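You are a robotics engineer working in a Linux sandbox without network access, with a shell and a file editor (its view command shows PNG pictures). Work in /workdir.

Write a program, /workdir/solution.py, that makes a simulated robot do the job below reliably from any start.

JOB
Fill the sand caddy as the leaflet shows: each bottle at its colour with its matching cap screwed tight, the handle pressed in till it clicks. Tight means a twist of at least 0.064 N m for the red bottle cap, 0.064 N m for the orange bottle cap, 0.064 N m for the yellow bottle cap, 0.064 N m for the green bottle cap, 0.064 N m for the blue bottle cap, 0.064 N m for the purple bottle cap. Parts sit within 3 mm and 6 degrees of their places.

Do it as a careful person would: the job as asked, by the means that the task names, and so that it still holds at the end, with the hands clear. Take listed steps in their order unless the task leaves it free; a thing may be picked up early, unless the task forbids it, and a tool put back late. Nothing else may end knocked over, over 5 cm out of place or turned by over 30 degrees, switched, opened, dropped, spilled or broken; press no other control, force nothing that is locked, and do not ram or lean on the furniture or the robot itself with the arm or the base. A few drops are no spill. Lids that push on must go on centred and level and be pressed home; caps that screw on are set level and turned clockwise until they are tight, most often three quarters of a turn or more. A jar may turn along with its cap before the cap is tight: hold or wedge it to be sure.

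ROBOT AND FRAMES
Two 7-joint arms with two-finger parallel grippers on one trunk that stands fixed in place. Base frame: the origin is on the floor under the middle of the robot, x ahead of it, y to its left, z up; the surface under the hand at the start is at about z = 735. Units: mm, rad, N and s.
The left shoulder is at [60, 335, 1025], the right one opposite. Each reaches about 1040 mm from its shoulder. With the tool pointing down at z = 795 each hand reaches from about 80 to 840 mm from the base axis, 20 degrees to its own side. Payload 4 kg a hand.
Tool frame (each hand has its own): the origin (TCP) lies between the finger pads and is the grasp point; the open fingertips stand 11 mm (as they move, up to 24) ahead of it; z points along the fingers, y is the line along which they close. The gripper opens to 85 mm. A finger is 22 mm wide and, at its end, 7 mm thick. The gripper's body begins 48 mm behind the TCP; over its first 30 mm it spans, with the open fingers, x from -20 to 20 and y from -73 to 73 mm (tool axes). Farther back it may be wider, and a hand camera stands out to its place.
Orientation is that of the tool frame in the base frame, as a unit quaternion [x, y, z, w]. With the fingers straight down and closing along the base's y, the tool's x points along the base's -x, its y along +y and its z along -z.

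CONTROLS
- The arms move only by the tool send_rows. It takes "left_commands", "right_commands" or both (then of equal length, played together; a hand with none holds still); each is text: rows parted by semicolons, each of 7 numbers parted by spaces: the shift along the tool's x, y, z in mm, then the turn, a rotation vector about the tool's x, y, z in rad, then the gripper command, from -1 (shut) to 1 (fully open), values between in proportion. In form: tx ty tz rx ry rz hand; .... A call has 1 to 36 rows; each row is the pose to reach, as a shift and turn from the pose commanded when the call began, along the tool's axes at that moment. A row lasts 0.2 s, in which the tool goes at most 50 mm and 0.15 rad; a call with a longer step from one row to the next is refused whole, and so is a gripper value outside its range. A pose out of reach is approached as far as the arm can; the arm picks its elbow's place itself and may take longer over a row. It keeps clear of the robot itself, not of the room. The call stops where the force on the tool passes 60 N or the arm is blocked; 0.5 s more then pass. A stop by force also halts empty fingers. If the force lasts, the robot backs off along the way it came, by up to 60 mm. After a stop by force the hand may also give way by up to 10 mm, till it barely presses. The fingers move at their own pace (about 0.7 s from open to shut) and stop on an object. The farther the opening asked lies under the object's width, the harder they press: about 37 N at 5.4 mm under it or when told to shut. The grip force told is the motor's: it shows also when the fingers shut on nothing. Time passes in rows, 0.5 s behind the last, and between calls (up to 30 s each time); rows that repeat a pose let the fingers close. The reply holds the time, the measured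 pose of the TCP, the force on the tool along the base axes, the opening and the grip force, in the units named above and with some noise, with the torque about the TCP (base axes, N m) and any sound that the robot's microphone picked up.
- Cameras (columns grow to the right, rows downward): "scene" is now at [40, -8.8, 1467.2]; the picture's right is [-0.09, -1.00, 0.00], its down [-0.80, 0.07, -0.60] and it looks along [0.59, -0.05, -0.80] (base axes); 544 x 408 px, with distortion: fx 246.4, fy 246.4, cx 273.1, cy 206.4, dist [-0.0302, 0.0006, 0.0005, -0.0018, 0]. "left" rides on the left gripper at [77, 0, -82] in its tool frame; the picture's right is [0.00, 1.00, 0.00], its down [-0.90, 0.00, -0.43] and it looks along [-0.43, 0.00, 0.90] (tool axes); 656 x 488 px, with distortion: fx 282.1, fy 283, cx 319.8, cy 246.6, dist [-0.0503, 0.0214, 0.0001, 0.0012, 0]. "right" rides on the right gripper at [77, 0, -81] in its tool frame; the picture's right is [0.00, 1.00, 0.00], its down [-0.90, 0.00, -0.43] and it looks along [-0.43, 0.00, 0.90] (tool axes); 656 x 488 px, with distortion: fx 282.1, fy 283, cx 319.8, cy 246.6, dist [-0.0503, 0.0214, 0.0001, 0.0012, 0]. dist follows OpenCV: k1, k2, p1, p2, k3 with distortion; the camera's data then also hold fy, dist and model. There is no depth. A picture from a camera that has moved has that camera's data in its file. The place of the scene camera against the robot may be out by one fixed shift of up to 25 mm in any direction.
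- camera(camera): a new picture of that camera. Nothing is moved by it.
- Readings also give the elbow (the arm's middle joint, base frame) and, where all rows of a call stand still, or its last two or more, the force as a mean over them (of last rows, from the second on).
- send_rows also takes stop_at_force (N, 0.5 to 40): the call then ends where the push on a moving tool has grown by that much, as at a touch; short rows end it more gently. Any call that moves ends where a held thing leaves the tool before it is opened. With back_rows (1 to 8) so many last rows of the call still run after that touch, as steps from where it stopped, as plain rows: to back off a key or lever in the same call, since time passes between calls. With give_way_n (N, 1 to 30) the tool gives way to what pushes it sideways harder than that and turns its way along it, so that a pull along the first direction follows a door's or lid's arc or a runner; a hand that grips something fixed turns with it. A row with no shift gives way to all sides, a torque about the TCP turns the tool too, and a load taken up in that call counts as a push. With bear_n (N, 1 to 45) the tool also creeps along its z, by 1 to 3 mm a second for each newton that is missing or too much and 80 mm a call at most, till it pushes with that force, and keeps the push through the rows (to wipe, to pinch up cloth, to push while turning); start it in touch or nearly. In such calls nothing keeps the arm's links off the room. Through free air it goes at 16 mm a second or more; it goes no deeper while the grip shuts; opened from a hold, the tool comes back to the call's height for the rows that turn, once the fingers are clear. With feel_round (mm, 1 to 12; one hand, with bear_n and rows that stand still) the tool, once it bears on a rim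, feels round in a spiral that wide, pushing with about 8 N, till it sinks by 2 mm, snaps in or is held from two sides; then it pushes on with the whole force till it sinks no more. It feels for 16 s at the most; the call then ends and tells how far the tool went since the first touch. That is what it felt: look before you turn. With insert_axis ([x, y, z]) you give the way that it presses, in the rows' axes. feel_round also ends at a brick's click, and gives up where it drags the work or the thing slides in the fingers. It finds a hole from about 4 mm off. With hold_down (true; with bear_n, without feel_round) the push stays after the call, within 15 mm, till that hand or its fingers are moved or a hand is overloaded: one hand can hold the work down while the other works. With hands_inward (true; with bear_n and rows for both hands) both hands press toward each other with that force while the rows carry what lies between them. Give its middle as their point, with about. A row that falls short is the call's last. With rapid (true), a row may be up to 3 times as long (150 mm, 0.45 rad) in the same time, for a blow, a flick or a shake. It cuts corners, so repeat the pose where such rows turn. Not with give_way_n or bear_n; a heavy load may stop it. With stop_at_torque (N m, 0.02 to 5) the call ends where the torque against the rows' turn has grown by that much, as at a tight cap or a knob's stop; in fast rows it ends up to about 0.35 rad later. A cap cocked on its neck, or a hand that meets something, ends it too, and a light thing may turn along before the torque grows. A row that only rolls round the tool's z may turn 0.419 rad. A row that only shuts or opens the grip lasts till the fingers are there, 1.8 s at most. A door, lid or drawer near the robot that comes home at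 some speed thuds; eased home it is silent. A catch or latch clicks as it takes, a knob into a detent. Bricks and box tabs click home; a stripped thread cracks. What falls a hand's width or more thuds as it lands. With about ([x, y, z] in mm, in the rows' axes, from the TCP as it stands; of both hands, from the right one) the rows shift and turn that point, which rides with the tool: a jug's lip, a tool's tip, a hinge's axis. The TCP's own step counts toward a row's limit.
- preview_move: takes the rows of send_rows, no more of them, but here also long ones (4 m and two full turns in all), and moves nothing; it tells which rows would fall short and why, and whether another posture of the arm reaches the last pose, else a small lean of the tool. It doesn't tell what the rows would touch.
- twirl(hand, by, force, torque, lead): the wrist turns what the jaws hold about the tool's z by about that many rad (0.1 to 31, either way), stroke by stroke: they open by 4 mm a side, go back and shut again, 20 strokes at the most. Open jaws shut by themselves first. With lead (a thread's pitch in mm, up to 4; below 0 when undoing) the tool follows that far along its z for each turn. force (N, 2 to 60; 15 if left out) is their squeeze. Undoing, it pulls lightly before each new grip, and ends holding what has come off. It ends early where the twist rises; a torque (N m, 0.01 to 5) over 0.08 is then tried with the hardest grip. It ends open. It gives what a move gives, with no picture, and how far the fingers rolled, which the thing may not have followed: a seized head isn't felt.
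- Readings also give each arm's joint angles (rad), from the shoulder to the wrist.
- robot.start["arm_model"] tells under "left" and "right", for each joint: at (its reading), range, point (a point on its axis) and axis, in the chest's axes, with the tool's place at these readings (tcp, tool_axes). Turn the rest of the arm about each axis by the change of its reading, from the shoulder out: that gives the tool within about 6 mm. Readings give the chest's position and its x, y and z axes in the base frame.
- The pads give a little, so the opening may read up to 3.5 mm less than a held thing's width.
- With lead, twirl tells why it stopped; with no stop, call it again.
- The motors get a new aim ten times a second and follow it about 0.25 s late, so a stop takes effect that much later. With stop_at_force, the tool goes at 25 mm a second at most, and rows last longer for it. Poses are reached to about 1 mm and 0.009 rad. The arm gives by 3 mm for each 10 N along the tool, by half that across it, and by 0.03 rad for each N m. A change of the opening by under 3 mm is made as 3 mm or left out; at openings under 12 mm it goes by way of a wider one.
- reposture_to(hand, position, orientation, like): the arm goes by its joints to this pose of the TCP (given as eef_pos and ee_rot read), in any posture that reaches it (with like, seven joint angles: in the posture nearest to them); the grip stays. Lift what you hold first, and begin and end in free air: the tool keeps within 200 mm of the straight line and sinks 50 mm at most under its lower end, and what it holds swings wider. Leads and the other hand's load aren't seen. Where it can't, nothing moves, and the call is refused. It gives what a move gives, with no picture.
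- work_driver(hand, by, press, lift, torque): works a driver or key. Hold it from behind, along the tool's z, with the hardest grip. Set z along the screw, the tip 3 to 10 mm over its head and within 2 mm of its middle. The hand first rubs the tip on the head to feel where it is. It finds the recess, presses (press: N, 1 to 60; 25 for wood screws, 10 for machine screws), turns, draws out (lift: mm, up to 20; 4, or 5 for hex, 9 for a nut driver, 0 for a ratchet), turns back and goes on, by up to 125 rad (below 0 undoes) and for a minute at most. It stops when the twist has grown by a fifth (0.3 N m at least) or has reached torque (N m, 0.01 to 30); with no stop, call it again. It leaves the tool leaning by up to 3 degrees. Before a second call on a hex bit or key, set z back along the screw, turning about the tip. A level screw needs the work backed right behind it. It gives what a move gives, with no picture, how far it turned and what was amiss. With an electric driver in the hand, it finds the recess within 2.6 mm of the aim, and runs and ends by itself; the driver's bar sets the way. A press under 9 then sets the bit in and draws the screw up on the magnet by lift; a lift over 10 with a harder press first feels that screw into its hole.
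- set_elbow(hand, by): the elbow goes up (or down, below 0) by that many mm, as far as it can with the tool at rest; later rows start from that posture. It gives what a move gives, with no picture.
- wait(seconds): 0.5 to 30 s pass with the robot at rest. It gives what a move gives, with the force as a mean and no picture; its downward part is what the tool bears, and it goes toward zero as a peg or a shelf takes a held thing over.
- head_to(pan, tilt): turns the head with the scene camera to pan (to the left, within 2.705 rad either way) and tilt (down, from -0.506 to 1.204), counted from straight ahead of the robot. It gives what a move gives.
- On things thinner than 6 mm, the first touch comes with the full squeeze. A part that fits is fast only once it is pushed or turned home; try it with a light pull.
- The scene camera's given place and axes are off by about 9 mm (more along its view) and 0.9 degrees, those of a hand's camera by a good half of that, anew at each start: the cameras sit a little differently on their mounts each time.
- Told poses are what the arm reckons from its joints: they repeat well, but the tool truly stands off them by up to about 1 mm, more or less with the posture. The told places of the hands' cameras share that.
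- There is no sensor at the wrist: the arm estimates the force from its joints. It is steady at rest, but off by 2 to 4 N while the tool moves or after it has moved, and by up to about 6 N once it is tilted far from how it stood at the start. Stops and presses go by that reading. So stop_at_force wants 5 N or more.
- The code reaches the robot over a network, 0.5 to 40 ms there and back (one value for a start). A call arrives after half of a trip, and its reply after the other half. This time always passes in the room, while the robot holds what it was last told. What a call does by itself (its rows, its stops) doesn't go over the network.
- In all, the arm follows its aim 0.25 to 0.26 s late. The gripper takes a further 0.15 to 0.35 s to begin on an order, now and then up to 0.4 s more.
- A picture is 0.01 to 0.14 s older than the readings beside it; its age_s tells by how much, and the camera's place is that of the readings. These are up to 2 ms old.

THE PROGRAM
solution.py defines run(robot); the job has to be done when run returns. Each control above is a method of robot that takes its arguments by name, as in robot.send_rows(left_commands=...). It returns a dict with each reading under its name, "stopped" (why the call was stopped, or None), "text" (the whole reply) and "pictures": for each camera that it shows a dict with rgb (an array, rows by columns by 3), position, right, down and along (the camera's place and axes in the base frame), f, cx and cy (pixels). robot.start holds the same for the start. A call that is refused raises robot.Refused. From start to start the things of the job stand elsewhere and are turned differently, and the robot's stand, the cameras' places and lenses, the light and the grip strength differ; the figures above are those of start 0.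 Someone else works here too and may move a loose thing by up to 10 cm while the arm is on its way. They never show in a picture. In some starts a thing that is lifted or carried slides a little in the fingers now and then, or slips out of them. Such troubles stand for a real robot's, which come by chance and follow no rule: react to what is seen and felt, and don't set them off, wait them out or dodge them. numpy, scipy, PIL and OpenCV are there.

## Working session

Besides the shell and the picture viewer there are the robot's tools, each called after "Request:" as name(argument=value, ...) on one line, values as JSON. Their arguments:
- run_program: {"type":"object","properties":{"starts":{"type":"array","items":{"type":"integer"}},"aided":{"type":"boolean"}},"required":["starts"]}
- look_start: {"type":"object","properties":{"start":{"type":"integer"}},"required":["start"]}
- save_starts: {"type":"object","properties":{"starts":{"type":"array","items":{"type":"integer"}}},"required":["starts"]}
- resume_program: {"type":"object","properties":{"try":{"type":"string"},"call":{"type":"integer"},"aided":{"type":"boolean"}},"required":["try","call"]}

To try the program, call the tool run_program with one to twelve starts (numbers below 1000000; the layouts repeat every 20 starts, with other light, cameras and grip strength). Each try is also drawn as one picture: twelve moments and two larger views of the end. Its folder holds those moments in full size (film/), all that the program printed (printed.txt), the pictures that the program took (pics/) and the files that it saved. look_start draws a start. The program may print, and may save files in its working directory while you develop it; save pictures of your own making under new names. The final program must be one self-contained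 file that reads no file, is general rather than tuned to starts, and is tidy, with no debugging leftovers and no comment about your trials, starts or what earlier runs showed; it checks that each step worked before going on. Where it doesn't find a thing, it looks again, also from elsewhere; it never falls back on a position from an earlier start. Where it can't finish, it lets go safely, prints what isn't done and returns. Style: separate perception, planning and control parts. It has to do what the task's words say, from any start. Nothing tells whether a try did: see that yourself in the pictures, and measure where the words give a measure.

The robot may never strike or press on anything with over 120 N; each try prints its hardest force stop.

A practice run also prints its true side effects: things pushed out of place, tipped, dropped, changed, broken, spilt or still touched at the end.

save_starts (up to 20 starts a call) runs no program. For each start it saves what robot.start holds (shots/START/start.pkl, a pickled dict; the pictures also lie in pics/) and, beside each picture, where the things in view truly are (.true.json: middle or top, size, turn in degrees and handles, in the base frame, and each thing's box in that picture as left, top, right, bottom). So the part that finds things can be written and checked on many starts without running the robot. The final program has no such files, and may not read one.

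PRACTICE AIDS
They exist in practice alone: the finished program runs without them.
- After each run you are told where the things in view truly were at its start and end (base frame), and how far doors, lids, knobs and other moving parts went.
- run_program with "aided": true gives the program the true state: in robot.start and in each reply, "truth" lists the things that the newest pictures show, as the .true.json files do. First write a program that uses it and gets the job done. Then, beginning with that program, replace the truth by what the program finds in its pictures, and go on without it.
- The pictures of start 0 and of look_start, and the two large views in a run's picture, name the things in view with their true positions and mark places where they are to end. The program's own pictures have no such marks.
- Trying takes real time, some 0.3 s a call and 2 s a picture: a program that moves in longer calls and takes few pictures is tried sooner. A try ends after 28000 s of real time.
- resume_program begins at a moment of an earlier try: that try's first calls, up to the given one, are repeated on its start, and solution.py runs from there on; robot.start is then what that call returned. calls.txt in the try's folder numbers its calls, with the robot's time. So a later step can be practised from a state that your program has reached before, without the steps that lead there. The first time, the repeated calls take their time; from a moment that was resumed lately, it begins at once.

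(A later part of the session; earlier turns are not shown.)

```bash
cd /workdir && cat src/d_find.py src/e_scene.py
```

```text
# Hue, its tolerance (degrees), and the ranges of saturation and brightness, in an evened-out picture.
PALETTE = {"red": (359, 13, (0.38, 1), (50, 255)), "orange": (20, 7, (0.6, 1), (60, 255)),
           "yellow": (46, 9, (0.45, 1), (60, 255)), "green": (130, 25, (0.28, 1), (40, 255)),
           "blue": (220, 16, (0.25, 1), (40, 255)), "purple": (272, 22, (0.25, 1), (40, 255)),
           "pink": (340, 11, (0.3, 0.7), (60, 255)), "teal": (172, 16, (0.27, 1), (30, 150)),
           "wood": (33, 10, (0.27, 0.58), (50, 255)), "white": (0, 1e4, (0, 0.13), (65, 255)),
           "black": (0, 1e4, (0, 0.4), (0, 65))}
# Sand shows through glossy walls mixed with mirrored wood, so it is told by its direction from wood's chroma.
WOOD_CHROMA = (0.17, -0.3)
SAND_TINTS = {"red": 0.17, "orange": -0.63, "yellow": -1.42, "green": -2.7, "blue": 2.1, "purple": 1.22}


@functools.lru_cache(None)
def colour_table(colour):
    hue, tolerance, (dull, vivid), (dark, bright) = PALETTE[colour]
    level = np.arange(256)
    table = [np.exp(-(wrap(level * 360 / 256 - hue, 360) / tolerance) ** 4),
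             np.clip(1 + np.minimum(level / 255 - dull, vivid - level / 255) / 0.1, 0, 1),
             np.clip(1 + np.minimum(level - dark, bright - level) / 20, 0, 1)]
    return np.array(table, np.float32).T.reshape(1, 256, 3).copy()


def to_hsv(image):
    dimmed = image * (255 / np.maximum(image.max(-1, keepdims=True), 255))
    return cv2.cvtColor(dimmed.clip(0, 255).astype(np.uint8), cv2.COLOR_RGB2HSV_FULL)


def likeness(hsv, colour):
    """How well each pixel fits the named colour, from 0 to 1."""
    if colour == "sand":
        return np.max([likeness(hsv, sand) for sand in POCKETS], axis=0)
    factors = cv2.LUT(hsv, colour_table(colour))
    return factors[..., 0] * factors[..., 1] * factors[..., 2]


def seen_paint(view, frame, paint, screens):
    """The colours that a view shows at painted points, and how squarely it sees each."""
    points = apply(frame, paint[:, :3])
    facing = (unit(view.eye - points) * (paint[:, 3:] @ frame[:3, :3].T)).sum(1)
    shown = facing > 0.2
    if shown.any():
        shown[shown] = view.shows(points[shown], screens)
    if not shown.any():
        return np.zeros((0, 3), np.float32), np.zeros(0)
    return sample(view.smooth(), view.project(points[shown])[None])[0], facing[shown]


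def evidence(shape, frame, views, screens=()):
    """How well the views bear out a pose, by edges and by colours (0 to 1 each), and how much outline they show (pixels)."""
    found, length = np.sum([EdgeMatch(view, shape, frame, 1.2, screens).support() for view in views], axis=0)
    fitting, count = 0.5, 1.0
    for view, (colour, paint) in itertools.product(views, shape.paint.items()):
        colours, weights = seen_paint(view, frame, paint[::1 + len(paint) // 80], [(shape, frame), *screens])
        if len(weights):
            weights = weights ** 2 * (1 + len(paint) // 80)
            fitting += likeness(to_hsv(colours[None]), colour)[0] @ weights
            count += weights.sum()
    return found / (length + 20), fitting / count, length


def right_way_round(frame, views, screens=()):
    """A cap's pose, turned end for end if need be: its open end shows a bright rim round a dark inside."""
    doubt = 0.0
    for view, (z, outward) in itertools.product(views, ((0, -1), (18, 1))):
        facing = outward * unit(view.eye - apply(frame, (0, 0, z))) @ frame[:3, 2]
        rings = [apply(frame, ring(radius, z)) for radius in (12.8, 9.5)]
        shown = view.shows(rings[0], screens)
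        if facing > 0.4 and shown.sum() > 10:
            rim, inside = (sample(view.smooth(), view.project(points[shown])[None])[0].max(1) + 5 for points in rings)
            doubt += outward * facing * (np.median(np.log(rim / inside)) - 0.22)
    return frame @ shift(z=18) @ turn(Y, np.pi) if doubt > 0 else frame


def sand_votes(frame, views, screens=()):
    """For each colour, how much the walls of a bottle at this pose speak for it."""
    wall = np.array([(16.2, y, z, 1, 0, 0) for y in (-11, -5, 0, 5, 11) for z in range(22, 50, 5)], float)
    tints, weights = [np.zeros((0, 2))], [np.zeros(0)]
    for view, quarter in itertools.product(views, range(4)):
        colours, facing = seen_paint(view, frame @ turn(Z, quarter * np.pi / 2), wall, screens)
        colours = np.maximum(colours, 5)
        pale = (colours.min(1) > 95) & (np.ptp(colours, axis=1) < 0.2 * colours.max(1))
        tints.append(np.log(colours[:, ::2] / colours[:, 1:2]) - WOOD_CHROMA)
        weights.append(facing ** 3 * ~pale)
    tints, weights = np.vstack(tints), np.concatenate(weights)
    angles, strength = np.arctan2(tints[:, 1], tints[:, 0]), np.clip(np.linalg.norm(tints, axis=1) / 0.35, 0, 1) ** 2
    return {colour: (weights * strength) @ np.exp(-(wrap(angles - tint) / 0.45) ** 2) / (weights.sum() + 1)
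            for colour, tint in SAND_TINTS.items()}


class Sweep:
    """Views laid onto level planes over a patch of the table, where shapes are looked for as seen from above."""

    def __init__(self, views, middle, half, step=2.0):
        self.views, self.step = views, step
        self.grid = np.stack(np.meshgrid(*[np.arange(m - h, m + h, step) for m, h in zip(middle, half)]), -1)
        self.layers, self.tints = {}, {}

    def layer(self, level):
        """At one height: how edges run, as the mean over the views of a doubled angle's cosine and sine, and the views' colours."""
        if level not in self.layers:
            points = np.dstack([self.grid, np.full(self.grid.shape[:2], 4.0 * level)]).astype(np.float32)
            edges, count, pictures = np.zeros((*points.shape[:2], 2), np.float32), 0, []
            for view in self.views:
                spots = view.project(points)
                image = sample(view.smooth(), spots)
                shown = cv2.erode(sample(view.open_area(), spots, cv2.INTER_NEAREST), np.ones((3, 3), np.uint8))
                dx, dy = (cv2.Sobel(image, -1, *order, scale=1 / 8) for order in ((1, 0), (0, 1)))
                xx, yy, xy = (np.einsum("ijk,ijk->ij", a, b) for a, b in ((dx, dx), (dy, dy), (dx, dy)))
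                edges += np.dstack([xx - yy, 2 * xy]) * (shown / (xx + yy + 60))[..., None]
                count = count + shown
                pictures.append((to_hsv(image), shown))
            share = 1 / np.maximum(count, min(2.5, len(self.views))).astype(np.float32)
            self.layers[level] = cv2.split(cv2.GaussianBlur(edges * share[..., None], (0, 0), 0.7)), pictures, share
        return self.layers[level]

    def tint(self, level, colour):
        if (level, colour) not in self.tints:
            _, pictures, share = self.layer(level)
            self.tints[level, colour] = share * sum(likeness(hsv, colour) * shown for hsv, shown in pictures)
        return self.tints[level, colour]

    def response(self, points, layers, weights):
        """The weighted sum of layers, each read at a point's offset from every place of the grid."""
        rows, columns = self.grid.shape[:2]
        total = np.zeros((rows, columns), np.float32)
        for (x, y), layer, weight in zip(np.rint(points[:, :2] / self.step).astype(int).tolist(), layers, weights):
            if abs(x) < columns and abs(y) < rows and abs(weight) > 1e-3:
                part = total[max(0, -y):rows - max(0, y), max(0, -x):columns - max(0, x)]
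                part += np.float32(weight) * layer[max(0, y):rows + min(0, y), max(0, x):columns + min(0, x)]
        return total

    def search(self, shape, rest, period, count):
        """The best-fitting poses of a shape that rests as given and looks the same after a turn by period."""
        rest = shift(*-apply(rest, shape.centre)[:2]) @ rest
        points, directions, lengths = shape.outline(apply(inverse(rest), (0, 0, 4000)))
        points, directions = apply(rest, points), directions @ rest[:3, :3].T
        flat = np.flatnonzero((np.abs(directions[:, 2]) < 0.7) & (points[:, 2] > TABLE_Z - 1))
        flat = flat[np.argsort(np.arange(len(flat)) * 0.618 % 1)[:60]]
        points, lengths = points[flat], lengths[flat] / lengths[flat].sum()
        doubled = 2 * np.arctan2(directions[flat, 0], -directions[flat, 1])
        edges = [self.layer(round(z / 4))[0] for z in points[:, 2]]
        painted = [(colour, apply(rest, spot[:3]), (0.4 + rest[2, :3] @ spot[3:]) ** 2)
                   for colour, paint in shape.paint.items() for spot in paint if rest[2, :3] @ spot[3:] > -0.2]
        shares = np.cumsum([share for _, _, share in painted])
        painted = [painted[i] for i in np.searchsorted(shares, (np.arange(32) + 0.5) / 32 * shares[-1])]
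        spots = np.array([spot for _, spot, _ in painted])
        tints = [self.tint(round(spot[2] / 4), colour) for colour, spot, _ in painted]
        best, best_yaw = np.full(self.grid.shape[:2], -1.0), np.zeros(self.grid.shape[:2])
        span = np.linalg.norm(points[:, :2], axis=1).max()
        for yaw in np.linspace(0, period, max(1, int(period * span / (2.2 * self.step))), endpoint=False):
            turned = turn(Z, yaw)
            lined = sum(self.response(apply(turned, points), [edge[k] for edge in edges], lengths * wave(doubled + 2 * yaw))
                        for k, wave in enumerate((np.cos, np.sin)))
            score = (0.2 + np.maximum(lined, 0)) * (0.15 + self.response(apply(turned, spots), tints, [1 / 32] * 32))
            best_yaw[score > best] = yaw
            best = np.maximum(best, score)
        peaks = np.argwhere(best >= cv2.dilate(best, np.ones((7, 7), np.uint8)))
        peaks = sorted(map(tuple, peaks), key=lambda peak: -best[peak])[:count]
        return [(best[peak], shift(*self.grid[peak]) @ turn(Z, best_yaw[peak]) @ rest) for peak in peaks]


LEVEL = (10, 10, 0, 0, 0, 0.1)
UNCALIBRATED = (10, 10, 15, 0.01, 0.01, 0.1)
LOOSE = (8, 8, 5, 0.15, 0.15, 0.2)


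def proposals(sweep, shape, rests, floors, others, tries, spread):
    """Likely poses of a shape in a sweep, each fitted to the views and rated, the best first."""
    peaks = [peak for floor in floors for rotation, period in rests
             for peak in sweep.search(shape, shift(z=floor) @ shape.resting(rotation), period, 10 + tries)]
    peaks = sorted((peak for peak in peaks if overlap(shape, peak[1], others) < 0.4), key=lambda peak: -peak[0])
    rated, sure = [], []
    for score, frame in peaks:
        if len(rated) == tries or score < 0.3 * peaks[0][0]:
            break
        if overlap(shape, frame, sure) < 0.3:
            for _ in range(2):
                frame = fit(shape, frame, sweep.views, spread, others, sweep.step * np.array([2.4, 1.8, 1.3, 0.9, 0.6, 0.5]))
                edges, colours, _ = evidence(shape, frame, sweep.views, others)
                if not 0.2 < edges * colours < 0.56:
                    break
            rated.append((edges * colours * (overlap(shape, frame, others) < 0.33), frame))
            if rated[-1][0] > 0.56:
                sure.append((shape, frame))
    return sorted(rated, key=lambda entry: -entry[0])


class Scene:
    """Where all things are, as far as the pictures have shown."""

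    def __init__(self):
        shape = bottle_shape()
        self.bottles = [Bottle(colour, shape) for colour in POCKETS]
        self.caps = [Cap(bottle) for bottle in self.bottles]
        self.tools = [stick("brush", brush_shape(), 24, 86, 62, 6.8), stick("spoon", spoon_shape(), 2, 52, 76, 6), funnel()]
        self.handle = handle()
        self.parts = self.bottles + self.caps + self.tools + [self.handle]
        self.caddy = Thing("caddy", caddy_shape(), any_heading(np.eye(4)))
        self.leaflet = Thing("leaflet", leaflet_shape(), [(turn(Z, -1), 2)])
        self.parts_board = Thing("parts board", parts_board_shape(), any_heading(np.eye(4)))
        self.bottle_board = Thing("bottle board", bottle_board_shape(), [(np.eye(4), np.pi)])
        self.fixtures = [self.leaflet, self.parts_board, self.bottle_board]
        self.carried = None

    def others(self, *but):
        """Shapes and poses of all things that are known, but for these and the one in a hand."""
        return [(thing.shape, thing.frame) for thing in [self.caddy] + self.fixtures + self.parts
                if thing.frame is not None and thing not in but and thing is not self.carried]

    def skyline(self):
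        """How high a part may reach whose place is not known, or that has been moved unseen."""
        unsure = [part for part in self.parts if part.frame is None] + self.bottles[:1]
        return RACK_FLOOR + max(part.shape.corners[:, 2].max() for part in unsure)

    def contents(self):
        return [part for part in self.parts if part.placed]

    def move_caddy(self, frame):
        if self.caddy.frame is not None:
            for part in self.contents():
                part.frame = frame @ inverse(self.caddy.frame) @ part.frame
        self.caddy.frame = frame

    def rate(self, thing, frame, views):
        """How sure it is that a thing is where it is expected, and how much of it shows. Glare can wash out its colour."""
        edges, colours, length = evidence(thing.shape, frame, views, self.others(thing))
        return edges * (0.3 + 0.7 * colours), length

    def find_large(self, thing, views, spread=LEVEL):
        """Look for the caddy or a fixture all over the table; tells whether it was found."""
        others = self.others(thing, *self.contents())
        rated = proposals(Sweep(views, (640, 0), (400, 520), 5.0), thing.shape, thing.rests, [TABLE_Z], others, 4, spread)
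        if not rated or rated[0][0] < (0.4 if thing is self.caddy else 0.33):
            return False
        frame = on_table(fit(thing.shape, rated[0][1], views, spread, others))
        if thing is self.caddy:
            self.move_caddy(frame)
        else:
            thing.frame = frame
        return True

    def refit_fixtures(self, views):
        for thing in self.fixtures:
            if thing.frame is not None:
                thing.frame = fit(thing.shape, thing.frame, views, (1, 1, 0, 0, 0, 0.01), self.others(thing))

    def track_caddy(self, view, screens=()):
        """Follow the caddy in a close view; tells whether it is still about where it was."""
        for reaches in ((3, 2, 1.2, 0.8), (14, 10, 7, 5, 3, 2, 1.2, 0.8)):
            before = self.caddy.frame
            self.move_caddy(fit(self.caddy.shape, before, [view], LEVEL, self.others(self.caddy) + list(screens), reaches))
            if evidence(self.caddy.shape, self.caddy.frame, [view], self.others(self.caddy) + list(screens))[0] > 0.55:
                return True
            self.move_caddy(before)
        return False

    def settle(self, thing, frame, views, spread):
        """Fit a thing closely: as plumb if it is nearly so, and as resting on the table or a board if it nearly does."""
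        if tilt(frame) < 0.07 and thing not in self.tools[:2]:
            middle = shift(*apply(frame, thing.shape.centre))
            frame = middle @ pose(rotation=swing(frame[:3, 2], Z * np.sign(frame[2, 2]))) @ inverse(middle) @ frame
            spread = (*spread[:3], 0, 0, spread[5])
        others = self.others(thing)
        frame = fit(thing.shape, frame, views, spread, others, (2.5, 1.5, 1))
        lowest = apply(frame, thing.shape.corners)[:, 2].min()
        gap = min((lowest - floor for floor in (TABLE_Z, TABLE_Z + BOARD)), key=abs)
        if abs(gap) < 3:
            frame, spread = shift(z=-gap) @ frame, (*spread[:2], 0.1, *spread[3:])
        frame = fit(thing.shape, frame, views, spread, others, (1.5, 0.8))
        return right_way_round(frame, views, others) if isinstance(thing, Cap) else frame

    def track(self, thing, views, least=60):
        """Follow a part in new views; tells whether it was seen.

        It counts as lost if they would show so many pixels of its outline and do not.
        """
        spread = (3, 3, 0.4, 0.01, 0.01, 0.1) if len(views) == 1 else (3, 3, 2, 0.05, 0.05, 0.1)
        frame = fit(thing.shape, thing.frame, views, spread, self.others(thing), (5, 3.5))
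        frame = self.settle(thing, frame, views, spread)
        rating, length = self.rate(thing, frame, views)
        if length < least:
            return False
        if rating < 0.3:
            thing.lose()
            return False
        thing.move_to(frame)
        return True

    def neighbours_stayed(self, part, view):
        """Whether the loose parts round this one are where they were, as far as the view shows them."""
        near = [other for other in self.parts if other is not part and other.frame is not None and not other.placed and
                np.linalg.norm((other.frame - part.frame)[:2, 3]) < 130]
        for other in near:
            known = other.frame
            if self.track(other, [view], 150):
                other.frame = known
        return all(other.frame is not None for other in near)

    def fit_seated(self, part, place, views, heights=(0,)):
        """Follow a part that is in the caddy, starting from these heights over its place; tells whether it is there."""
        twin = min(part.twins, key=lambda twin: np.linalg.norm(place @ twin - part.frame))
        if part in self.tools:
            leans = [np.eye(4)] + [turn(axis, 0.06) for axis in ring(1, count=6)]
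            starts, spread = [place @ lean @ twin for lean in leans], (0.5, 0.5, 0.4, 0.04, 0.04, 0.1)
        else:
            starts, spread = [shift(z=height) @ place @ twin for height in heights], (0.5, 0.5, 3, 0.02, 0.02, 0.03)
        frames = [fit(part.shape, start, views, spread, self.others(part), (2.5, 1.5, 1, 0.8), place) for start in starts]
        (rating, length), frame = max(((self.rate(part, frame, views), frame) for frame in frames), key=lambda entry: entry[0])
        if rating >= 0.25:
            part.move_to(frame)
        return rating >= 0.25 or length < 40

    def update(self, views, spot, wanted, floors):
        """Check the loose parts that the views show, and look around a spot for those of the wanted that are lost.

        Returns places that merit a closer look.
        """
        for part in self.parts:
            if part.frame is not None and not part.placed and np.abs(part.frame[:2, 3] - spot[:2]).max() < 130:
                self.track(part, views)
        sweep, hints = Sweep(views, spot[:2], (200, 190)), []
        lost = [part for part in wanted if part.frame is None]
        for part in lost:
            if not isinstance(part, Bottle):
                small = isinstance(part, Cap)
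                rated = proposals(sweep, part.shape, part.rests, floors if small else (*floors, RACK_FLOOR), self.others(),
                                  4 if small else 8, LOOSE)
                if rated and rated[0][0] > 0.45:
                    part.move_to(self.settle(part, rated[0][1], views, LOOSE))
                elif rated and rated[0][0] > 0.2:
                    hints.append((part, apply(rated[0][1], part.shape.centre)))
        bottles = [part for part in lost if isinstance(part, Bottle)]
        if bottles:
            shape, free = bottles[0].shape, list(bottles)
            for rating, frame in proposals(sweep, shape, bottles[0].rests, floors, self.others(), 8 + 2 * len(free), LOOSE):
                if free and rating > 0.2 and overlap(shape, frame, self.others()) < 0.2:
                    if rating > 0.36:
                        free[-1].frame = self.settle(free[-1], frame, views, LOOSE)
                        free.pop().votes = None
                    else:
                        hints.append((free[-1], apply(frame, shape.centre)))
            self.name_bottles(views)
        return hints

    def name_bottles(self, views):
        """Share out the loose bottles that are known among the colours still to be placed."""
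        loose = [bottle for bottle in self.bottles if not bottle.placed and bottle is not self.carried]
        seen = [(bottle.frame, bottle.votes or sand_votes(bottle.frame, views, self.others(bottle)))
                for bottle in loose if bottle.frame is not None]
        table = np.array([[votes[bottle.colour] for bottle in loose] for _, votes in seen]).reshape(-1, len(loose))
        for bottle in loose:
            bottle.frame = bottle.votes = None
        for row, column in zip(*linear_sum_assignment(table, maximize=True)):
            loose[column].frame, loose[column].votes = seen[row]

    def in_hand(self, thing, held, view, screens=()):
        """The pose in the tool's frame of a held thing, which may have slid or turned between the pads."""
        screens = self.others(thing) + list(screens)
        pinch = view.tool @ shift(z=12)

        def attempt(frame, spread, reaches):
            frame = fit(thing.shape, frame, [view], spread, screens, reaches, pinch)
            edges, colours, _ = evidence(thing.shape, frame, [view], screens)
            return edges * (0.5 + colours), frame

        rating, frame = attempt(view.tool @ held, (1.5, 0.7, 0.7, 0.008, 0.02, 0.008), (2.5, 1.5, 1, 0.7))
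        down = unit(-view.tool[2, :3] * (1, 0, 1))
        slid = [attempt(pinch @ shift(*down * slide) @ turn(Y, angle) @ inverse(pinch) @ view.tool @ held,
                        (4, 0.7, 4, 0.008, 0.15, 0.008), (4, 3, 2, 1.3, 1, 0.7))
                for slide, angle in ((0, 0), (5, 0), (11, 0), (2, 0.15), (2, -0.15), (2, 0.35), (2, -0.35))]
        better, other = max(slid, key=lambda entry: entry[0])
        if better > 1.12 * rating:
            rating, frame = better, other
        if isinstance(thing, Cap):
            frame = right_way_round(frame, [view], screens)
        return inverse(view.tool) @ frame, rating
```

```bash
cd /workdir && cat src/f_kin.py src/g_plan.py src/h_arm.py
```

```text
# ======================================================================
# Planning
# ======================================================================

class Kinematics:
    """One arm's joints, from the model that the robot gives at the start."""

    SLACK = 12.0

    def __init__(self, start, side):
        model = start["arm_model"][side]
        chest = pose(start["chest position"], np.array(start["chest axes"]).T)
        self.zero = np.array(model["at"])
        self.limits = np.array(model["range"]).T
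        self.points = apply(chest, model["point"])
        self.axes = unit(np.array(model["axis"]) @ chest[:3, :3].T)
        self.tool = chest @ pose(model["tcp"], Rotation.from_matrix(np.array(model["tool_axes"]).T).as_matrix())
        self.shoulder = self.points[1]
        self.reach = sum(np.linalg.norm(self.points[a] - self.points[a + 2]) for a in (1, 3))
        self.hand_length = np.linalg.norm(self.tool[:3, 3] - self.points[5])

    def forward(self, joints):
        """The tool's pose, and each joint's place and axis."""
        frame, points, axes = np.eye(4), [], []
        for point, axis, angle in zip(self.points, self.axes, joints - self.zero):
            points.append(frame[:3, :3] @ point + frame[:3, 3])
            axes.append(frame[:3, :3] @ axis)
            rotation = rot(axis * angle)
            frame = frame @ pose(point - rotation @ point, rotation)
        return frame @ self.tool, np.array(points), np.array(axes)

    def wrist(self, tool):
        return tool[:3, 3] - self.hand_length * tool[:3, 2]

    def slack(self, tool):
        """How much farther the arm could stretch at this pose."""
        return self.reach - np.linalg.norm(self.wrist(tool) - self.shoulder)

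    def eased(self, tool):
        """The pose itself or, where the arm's reach ends, the same leaning about the TCP toward the shoulder."""
        for _ in range(12):
            lack = self.SLACK - self.slack(tool)
            if lack < 0.1:
                break
            axis = unit(np.cross(self.shoulder - tool[:3, 3], tool[:3, 2]))
            tool = pose(tool[:3, 3], rot(axis * min(0.1, lack / self.hand_length)) @ tool[:3, :3])
        return tool

    def solve(self, tool):
        """Joint angles with the elbow up for a pose, or None where it is out of comfortable reach."""
        if self.slack(tool) < self.SLACK - 1:
            return None
        way = self.wrist(tool) - self.shoulder
        joints = np.array([0.0, 0.7, 0.0, 1.2, 0.0, 1.2, 0.0])
        seen = self.forward(joints)[1][5] - self.shoulder
        joints[0] = self.axes[0, 2] * wrap(np.arctan2(way[1], way[0]) - np.arctan2(seen[1], seen[0]))
        reached, _, axes = self.forward(joints)
        joints[6] = rotvec(tool @ inverse(reached)) @ axes[6]
        free = [0, 1, 3, 4, 5, 6]
        for _ in range(40):
            reached, points, axes = self.forward(joints)
            error = np.r_[(tool[:3, 3] - reached[:3, 3]) / 300, cv2.Rodrigues(tool[:3, :3] @ reached[:3, :3].T)[0][:, 0]]
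            if np.abs(error).max() < 1e-3:
                joints = wrap(joints)
                margin = np.array([0.1, 0.1, 0.1, 0.1, 0.3, 0.1, 0.3])
                inside = (joints > self.limits[0] + margin) & (joints < self.limits[1] - margin)
                return joints if inside.all() else None
            jacobian = np.c_[np.cross(axes, reached[:3, 3] - points) / 300, axes][free].T
            step = np.linalg.solve(jacobian.T @ jacobian + 1e-4 * np.eye(6), jacobian.T @ error)
            joints[free] += step * min(1.0, 0.5 / np.abs(step).max())
        return None


class Obstacles:
    """Shapes that a moving shape has to keep clear of, above a floor."""

    def __init__(self, items, floor=TABLE_Z):
        self.floor = floor
        self.solids = [(solid, inverse(frame)) for shape, frame in items for solid in shape.solids]
        corners = [apply(frame, solid.corners) for shape, frame in items for solid in shape.solids]
        self.low = np.array([points.min(0) for points in corners]).reshape(-1, 3)
        self.high = np.array([points.max(0) for points in corners]).reshape(-1, 3)

    def gap(self, shape, frame, limit=16.0):
        """The least distance to them, up to limit; below zero where the shape cuts into one."""
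        points = apply(frame, shape.hull)
        gap = min(limit, points[:, 2].min() - self.floor)
        close = (self.low < points.max(0) + limit).all(1) & (self.high > points.min(0) - limit).all(1)
        x, y, z = points.T.copy()
        for index in np.flatnonzero(close):
            low, high = self.low[index] - limit, self.high[index] + limit
            near = (z < high[2]) & (z > low[2]) & (x > low[0]) & (x < high[0]) & (y > low[1]) & (y < high[1])
            if near.any():
                solid, back = self.solids[index]
                gap = min(gap, solid.distance(apply(back, points[near])).min())
        return gap


STANDOFF = 65.0
MAX_LEAN = 0.9
CADDY_REACH = 685.0

# Where a hand grips or lets go, how far it is open there, and how poor a choice that is.
Stance = collections.namedtuple("Stance", "cost arm tool opening")
# A thing changing hands: its pose in the room, and how the second hand takes it.
Relay = collections.namedtuple("Relay", "cost frame stance hold")


def plumb_tool(position, bearing):
    """The tool pointing down, with its camera toward the bearing."""
    return pose(position, rot(Z * bearing) @ np.diag([1.0, -1.0, -1.0]))


def lean_of(tool):
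    return angle_between(tool[:3, 2], -Z)


def straight(start, end, step, twist_step=0.13):
    """Poses from start (left out) to end, no farther apart than the steps."""
    count = max(np.linalg.norm(end[:3, 3] - start[:3, 3]) / step, np.linalg.norm(rotvec(inverse(start) @ end)) / twist_step)
    count = max(1, int(np.ceil(count)))
    return [blend(start, end, k / count) for k in range(1, count + 1)]


def cheapest(options, evaluate):
    """The best outcome among options that begin with a lower bound of their cost; None if none works out."""
    best = None
    for option in sorted(options, key=lambda option: option[0]):
        if best is not None and option[0] >= best[0]:
            break
        outcome = evaluate(*option)
        if outcome is not None and (best is None or outcome[0] < best[0]):
            best = outcome
    return best


class Planner:
    """Chooses grips, places, viewpoints and routes for the scene as it is known."""

    def __init__(self, scene, arms):
        self.scene, self.arms = scene, arms
        self.flank = Shape([Solid(block((-400, 400), (-150, 150), (0, 130)), spacing=100)])

    def partner(self, arm):
        return self.arms[arm is self.arms[0]]

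    def flanks(self):
        """The room beside the boards, where other things stand that are not looked at."""
        boards = ((self.scene.bottle_board, 85), (self.scene.parts_board, 100))
        return [(self.flank, shift(board.frame[0, 3], board.frame[1, 3] + np.sign(board.frame[1, 3]) * (half + 230), TABLE_Z))
                for board, half in boards if board.frame is not None]

    def stance(self, cost, arm, tool, width, obstacles):
        """How a hand best opens round a width at this pose, coming along its axis and leaving upward; None if it can't."""
        joints = arm.kinematics.solve(tool)
        if joints is None:
            return None
        shut = hand_shape(round(width))
        if obstacles.gap(shut, tool) < 0.8:
            return None
        rising = min(obstacles.gap(shut, shift(z=height) @ tool) for height in (9, 22, 40))
        options = []
        for play in (9, 6, 3.5):
            opening = 2 * round(max(width / 2 + play, 8))
            hand = hand_shape(opening)
            gap = min(rising, *(obstacles.gap(hand, tool @ shift(z=-back)) for back in (8, 20, 40, STANDOFF)))
            if min(gap, obstacles.gap(hand, tool)) > 0.8:
                options.append((0.8 * max(0, 1 - gap / 10) ** 2 + 0.04 * (9 - play), opening))
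            if gap > 9:
                break
        if not options:
            return None
        tightness, opening = min(options)
        cost += tightness + 0.04 * abs(joints[6]) + 0.01 * max(0, 45 - arm.kinematics.slack(tool))
        cost += min(1.5, -0.03 * Obstacles(self.flanks(), 0).gap(hand_shape(opening), tool, 0))
        return Stance(cost, arm, tool, opening)

    def placing(self, arm, part, hold):
        """The best stance for setting a part, so held, in its place."""
        tools = [self.scene.caddy.frame @ part.goal @ twin @ hold.tool for twin in part.twins]
        if lean_of(tools[0]) > MAX_LEAN:
            return None
        obstacles = Obstacles(self.scene.others(part))
        return cheapest([(1.2 * lean_of(tool) + 0.04 * self.awkwardness(arm, tool), tool) for tool in tools],
                        lambda cost, tool: self.stance(cost, arm, tool, hold.width, obstacles))

    @staticmethod
    def awkwardness(arm, tool):
        """How far the camera is turned from pointing away from the shoulder."""
        return angle_between(tool[:3, 0] * (1, 1, 0), (tool[:3, 3] - arm.kinematics.shoulder) * (1, 1, 0))

    def relay(self, giver, part, hold):
        """The best way for the other hand to take a part over, from straight above its top."""
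        taker, options = self.partner(giver), []
        for second in part.holds:
            if lean_of(second.tool) < 0.25 and angle_between(hold.tool[:3, 2], second.tool[:3, 2]) > 0.7:
                options += [(second.cost + lean_of(second.tool), second._replace(tool=twin @ second.tool))
                            for twin in part.twins[::max(1, len(part.twins) // 4)]]

        def evaluate(cost, second):
            opening = 2 * round(second.width / 2 + 8)
            gap = min(Obstacles([(hand_shape(round(still.width)), still.tool)], -np.inf).gap(
                hand_shape(2 * round(moving.width / 2 + 8)), moving.tool @ shift(z=-back))
                for still, moving in ((hold, second), (second, hold)) for back in (0, 12, 30))
            placing = self.placing(taker, part, second) if gap > 3 else None
            frame = self.meeting(giver, part, hold, second) if placing else None
            if frame is None:
                return None
            cost += placing.cost + 0.05 * max(0, 10 - gap)
            return Relay(cost, frame, Stance(0, taker, frame @ second.tool, opening), second)

        return cheapest(options, evaluate)

    def meeting(self, giver, part, first, second):
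        """A pose for a part, low over the table's front, at which both hands can have these holds on it."""
        a, b = first.tool[:3, 2], second.tool[:3, 2]
        across = unit(a - b)
        middle = unit(a + b) if np.linalg.norm(a + b) > 0.2 else unit(np.cross(across, first.tool[:3, 1]))
        local = np.array([across, middle, np.cross(across, middle)])
        obstacles = Obstacles(self.scene.others(part))
        hands = ((giver, first), (self.partner(giver), second))
        for z, x, roll, yaw in itertools.product((810, 860, 920, 980), (420, 360, 480), (0, -0.5, 0.5, 3.14), (0, 0.4, -0.4)):
            world = rot(Z * yaw) @ rot(Y * roll) @ np.array([-giver.sign * Y, -Z, giver.sign * X]).T
            frame = pose((x, 0, z), world @ local) @ shift(*-part.shape.centre)
            if all(lean_of(frame @ hold.tool) < 1.65 and obstacles.gap(hand_shape(60), tool) > 15 and
                   arm.kinematics.solve(tool) is not None
                   for arm, hold in hands for tool in (frame @ hold.tool, frame @ hold.tool @ shift(z=-STANDOFF))):
                if obstacles.gap(part.shape, frame) > 15:
                    return frame
        return None

    def picking(self, part):
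        """The best stance and hold for taking a part up, counting what it then takes to set it in place."""
        obstacles, options, onward = Obstacles(self.scene.others(part)), [], {}
        for arm, (index, hold), twin in itertools.product(self.arms, enumerate(part.holds), part.twins):
            tool = part.frame @ twin @ hold.tool
            if lean_of(tool) < MAX_LEAN and arm.kinematics.slack(tool) > 10:
                cost = hold.cost + 1.2 * lean_of(tool) + 0.04 * self.awkwardness(arm, tool) + 0.2 * (arm.sign * tool[1, 3] < 0)
                options.append((cost + min(1.2 * lean_of(hold.tool), 1.0), cost, arm, index, tool))

        def evaluate(_, cost, arm, index, tool):
            hold = part.holds[index]
            stance = self.stance(cost, arm, tool, hold.width, obstacles)
            if stance is None:
                return None
            if (arm, index) not in onward:
                onward[arm, index] = self.carrying_on(arm, part, hold)[0]
            return stance.cost + onward[arm, index], stance, hold

        best = cheapest(options, evaluate)
        return best and best[1:]

    def carrying_on(self, arm, part, hold):
        """What to do with a held part, and at what cost: set it in (a Stance), hand it over (a Relay) or lay it down (None)."""
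        options = [(5.0, None)]
        placing = self.placing(arm, part, hold)
        if placing:
            options.append((placing.cost, placing))
        if not placing or placing.cost > 1.0:
            relay = self.relay(arm, part, hold)
            if relay:
                options.append((1.0 + relay.cost, relay))
        return min(options, key=lambda option: option[0])

    def laying_down(self, arm, part, hold):
        """A stance for laying a held part on a free spot in front, in the way that suits the hold best."""
        rotation = min((rest @ twin for rest, _ in part.rests for twin in part.twins), key=lambda way: lean_of(way @ hold.tool))
        if lean_of(rotation @ hold.tool) > MAX_LEAN:
            rotation = plumb_tool((0, 0, 0), 0) @ inverse(hold.tool)
        rest = part.shape.resting(rotation)
        lowest = apply(rest @ hold.tool, hand_shape(round(hold.width)).corners)[:, 2].min()
        rest = shift(*-apply(rest, part.shape.centre)[:2], TABLE_Z + max(0, 1 - lowest)) @ rest
        obstacles, room = Obstacles(self.scene.others(part)), Obstacles(self.scene.others(part), 0)
        frames = [shift(x, y) @ turn(Z, k * np.pi / 4) @ rest
                  for x in range(340, 600, 40) for y in range(-280, 281, 40) for k in range(8)]
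        return cheapest([(np.hypot(frame[0, 3] - 420, frame[1, 3] - 80 * arm.sign) / 500 +
                          0.1 * self.awkwardness(arm, frame @ hold.tool), frame) for frame in frames],
                        lambda cost, frame: None if room.gap(part.shape, frame, 45) < 40 else
                        self.stance(cost, arm, shift(z=1) @ frame @ hold.tool, hold.width, obstacles))

    def caddy_in_reach(self, frame, margin=0.0):
        places = apply(frame, [(x, y, 0) for x, y in POCKETS.values()])
        return all(np.linalg.norm((places - arm.kinematics.shoulder)[:, :2], axis=1).max() < CADDY_REACH - margin
                   for arm in self.arms)

    def sliding(self):
        """How to draw the caddy into both arms' reach: a stance, the width gripped and the caddy's new pose."""
        caddy, contents = self.scene.caddy, self.scene.contents()
        around = Obstacles(self.scene.others(caddy, *contents), 0)
        leeway = min(4.0, around.gap(caddy.shape, caddy.frame) - 0.5)
        seated = [part for part in contents if isinstance(part, Bottle)]
        grips = [(part.frame @ twin @ part.holds[0].tool, 34) for part in seated for twin in part.twins]
        grips += [(caddy.frame @ shift(x, y) @ plumb_tool((0, 0, CADDY_TOP + 12), bearing), 30.4)
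                  for x in (-33, 33) for y in (-52, 52) for bearing in (np.pi / 2, -np.pi / 2)
                  if not any(abs(part.goal[0, 3] - x) < 40 and part.goal[1, 3] == y for part in seated)]
        hindrances = Obstacles(self.scene.others(caddy, *seated))

        def evaluate(cost, goal):
            way = straight(caddy.frame, goal, 12, 0.1)
            if around.gap(caddy.shape, goal) < 12 or any(around.gap(caddy.shape, frame) < leeway for frame in way):
                return None
            for arm, (tool, width) in sorted(itertools.product(self.arms, grips), key=lambda pair: self.awkwardness(
                    pair[0], pair[1][0]) - pair[0].kinematics.slack(pair[1][0]) / 40):
                carried = [frame @ inverse(caddy.frame) @ tool for frame in [caddy.frame] + way]
                if all(arm.kinematics.solve(step) is not None for step in (tool, carried[-1])):
                    if all(hindrances.gap(hand_shape(42), step) > 5 for step in carried):
                        return cost, Stance(0, arm, tool, width + 11.6), width, goal
            return None

        goals = [shift(x, y) @ caddy.frame @ turn(Z, angle)
                 for x in range(0, -340, -20) for y in range(-200, 201, 20) for angle in (0, 0.3, -0.3)]
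        best = cheapest([(np.linalg.norm((goal - caddy.frame)[:2] * (200, 200, 0, 1)), goal) for goal in goals
                         if goal[0, 3] > 400 and self.caddy_in_reach(goal, 12)], evaluate)
        return best and best[1:]

    def viewpoint(self, arm, spot, radius, eye):
        """A tool pose that has the camera at eye, or as near as it can get, with a disc round the spot well in view."""
        obstacles = Obstacles(self.scene.others() + self.flanks(), self.scene.skyline())
        disc = np.vstack([spot, spot + ring(radius, count=8), spot + ring(radius / 2, count=4)])
        inward = unit((arm.kinematics.shoulder - eye) * (1, 1, 0))
        options = []
        for retreat, lean, bearing in itertools.product((0, 40, 80, 130, 200), (0, 0.25, 0.5), np.arange(12) * np.pi / 6):
            for toward in (inward, unit((eye - spot) * (1, 1, 0)))[:2 if lean else 1]:
                tool = pose(rotation=rot(np.cross(Z, toward) * lean)) @ plumb_tool((0, 0, 0), bearing)
                tool[:3, 3] = eye + retreat * inward - tool[:3, :3] @ arm.camera.mount[:3, 3]
                if arm.kinematics.slack(tool) > 20:
                    x, y, z = apply(inverse(tool @ arm.camera.mount), disc).T
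                    seen = (np.abs(x) < z) & (y > -0.8 * z) & ((y < 0.18 * z) | ((np.abs(x) < 0.3 * z) & (y < 0.5 * z)))
                    swivel = np.linalg.norm(rotvec(inverse(arm.aim) @ tool))
                    options.append((retreat / 300 + 0.3 * lean + 0.03 * swivel - seen.mean() - 0.3 * seen[0], tool))
        best = cheapest(options, lambda cost, tool: (cost, tool) if arm.kinematics.solve(tool) is not None and
                        all(obstacles.gap(shape, frame, 25) > 22 for shape, frame in arm.body(tool)) else None)

    @staticmethod
    def rising(arm, tool, height):
        """Poses from this one straight up to a height."""
        higher = straight(tool, shift(z=height - tool[2, 3]) @ tool, 20) if height > tool[2, 3] + 1 else []
        return [arm.kinematics.eased(step) for step in [tool] + higher]

    def route(self, arm, target):
        """The lowest free way for a hand and its load to a pose: up, across by its joints, and down. None if there is none."""
        partner = self.partner(arm)
        known = self.scene.others() + partner.body(partner.aim)

        def gap(tool):
            return min(obstacles.gap(shape, frame) for shape, frame in arm.body(tool))

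        def lowest(tool):
            return min(apply(frame, shape.corners)[:, 2].min() for shape, frame in arm.body(tool))

        floor = self.scene.skyline() + 5 if np.linalg.norm((target - arm.aim)[:2, 3]) > 25 else TABLE_Z
        for obstacles in (Obstacles(known + self.flanks()), Obstacles(known)):
            margins = [min(6, gap(tool) - 1.5) for tool in (arm.aim, arm.kinematics.eased(target))]
            for height in (0, 860, 885, 910, 935, 965, 1000, 1050, 1100):
                up, down = self.rising(arm, arm.aim, height), self.rising(arm, target, height)
                first, last = arm.kinematics.solve(up[-1]), arm.kinematics.solve(down[-1])
                if first is None or last is None:
                    continue
                count = int(np.abs(last - first).max() / 0.03 + np.linalg.norm(up[-1] - down[-1]) / 15) + 2
                across = [arm.kinematics.forward(joints)[0] for joints in np.linspace(first, last, count)]
                legs = ((across[::2], 12), (up, margins[0]), (down, margins[1]))
                if min(map(lowest, across)) > floor and all(gap(tool) > margin for leg, margin in legs for tool in leg):
                    return up, across, down[::-1]
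        return None


# ======================================================================
# Control
# ======================================================================

class Setback(Exception):
    """A step did not go as planned; it can be tried again."""


class Arm:
    """One arm with its gripper and camera. aim is the pose last commanded; hold is its hold on the part it carries."""

    def __init__(self, robot, side):
        self.robot, self.side = robot, side
        self.sign = 1 if side == "left" else -1
        self.kinematics = Kinematics(robot.start, side)
        self.camera = Camera()
        self.reading = robot.start
        self.aim = self.measured()
        self.home = plumb_tool((330, 400 * self.sign, 1000), 0)
        self.opening = 85.0
        self.part = self.hold = None
        self.sounds = []

    def read(self, name):
        return self.reading[f"{self.side}_{name}"]

    def measured(self):
        return pose(self.read("eef_pos"), Rotation.from_quat(self.read("ee_rot")).as_matrix())

    def miss(self, tool):
        return float(np.linalg.norm(self.measured()[:3, 3] - tool[:3, 3]))

    def load(self, tool):
        return [(self.part.shape, tool @ inverse(self.hold.tool))] if self.part else []

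    def body(self, tool):
        """Shapes and poses of the hand and of what it carries, with the tool at this pose."""
        return [(hand_shape(2 * round(max(self.opening, self.read("width")) / 2)), tool)] + self.load(tool)

    def grips(self, width):
        return max(2.0, width - 4.5) < self.read("width") < width + 6

    def look(self):
        picture = self.robot.camera(camera=self.side)["pictures"][self.side]
        return View(picture, self.camera, self.read("eef_pos"), self.read("width"))

    def send(self, path, **options):
        """Go through poses, one a row; returns why the arm stopped short, or None."""
        for first in range(0, len(path), 30):
            poses = [self.kinematics.eased(tool) for tool in path[first:first + 30]]
            steps = [inverse(self.aim) @ tool for tool in poses]
            rows = ";".join(" ".join(f"{value:.4f}" for value in (*step[:3, 3], *rotvec(step), self.opening / 42.5 - 1))
                            for step in steps)
            self.reading = self.robot.send_rows(**{f"{self.side}_commands": rows}, **options)
            self.sounds.append(self.reading.get("heard") or "")
            pressing = np.linalg.norm(self.read("ft_force")) > 8
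            self.aim = blend(poses[-1], self.measured(), 1.0 if self.reading["stopped"] else 0.0 if pressing else 0.5)
            if self.part and not self.grips(self.hold.width):
                raise Setback(f"the {self.part.name} left the {self.side} hand")
            if self.reading["stopped"]:
                return self.reading["stopped"]
        return None

    def go(self, path):
        """Follow a path through free air, in rows as long as they may be."""
        rows, last = [], self.aim
        dense = [step for a, b in zip([self.aim] + path, path) for step in straight(a, b, 12, 0.04)]
        for tool, following in zip(dense, dense[1:]):
            step = inverse(last) @ following
            if np.linalg.norm(step[:3, 3]) > 42 or np.linalg.norm(rotvec(step)) > 0.125:
                rows.append(tool)
                last = tool
        stopped = self.send(rows + dense[-1:])
        if not stopped and self.miss(path[-1]) > 4 and np.linalg.norm(self.read("ft_force")) < 5:
            self.aim = self.measured()
            stopped = self.send(straight(self.aim, path[-1], 10), stop_at_force=8)
        if stopped or self.miss(path[-1]) > 4:
            raise Setback(f"the {self.side} arm did not get there: {stopped or 'it fell short'}")

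    def feel(self, target, force, step=5.0):
        """Go straight to a pose, but only as far as a touch; returns how many mm it stayed short."""
        self.send(straight(self.aim, target, step, 0.03), stop_at_force=force)
        return self.miss(target)

    def grip(self, opening):
        self.opening = opening
        self.send([self.aim])

    def release(self, opening):
        self.part = self.hold = None
        self.grip(opening)

    def straighten(self, tool):
        """Go to a pose in free air with the elbow up, if the arm's posture is far from that."""
        joints = self.kinematics.solve(tool)
        if joints is not None and np.abs(joints - self.read("joint angles")).max() > 0.6:
            self.reading = self.robot.reposture_to(hand=self.side, position=tool[:3, 3].tolist(), like=joints.tolist(),
                                                   orientation=Rotation.from_matrix(tool[:3, :3]).as_quat().tolist())
            self.aim = self.measured()

    def twirl(self, angle, **options):
        """Turn what is between the jaws; returns how far the fingers rolled, and whether the twist ended it."""
        self.reading = self.robot.twirl(hand=self.side, by=angle, **options)
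        self.aim, self.opening = self.measured(), self.read("width")
        return abs(self.reading["fingers rolled"]), "rose to the torque" in (self.reading["stopped"] or "")
```

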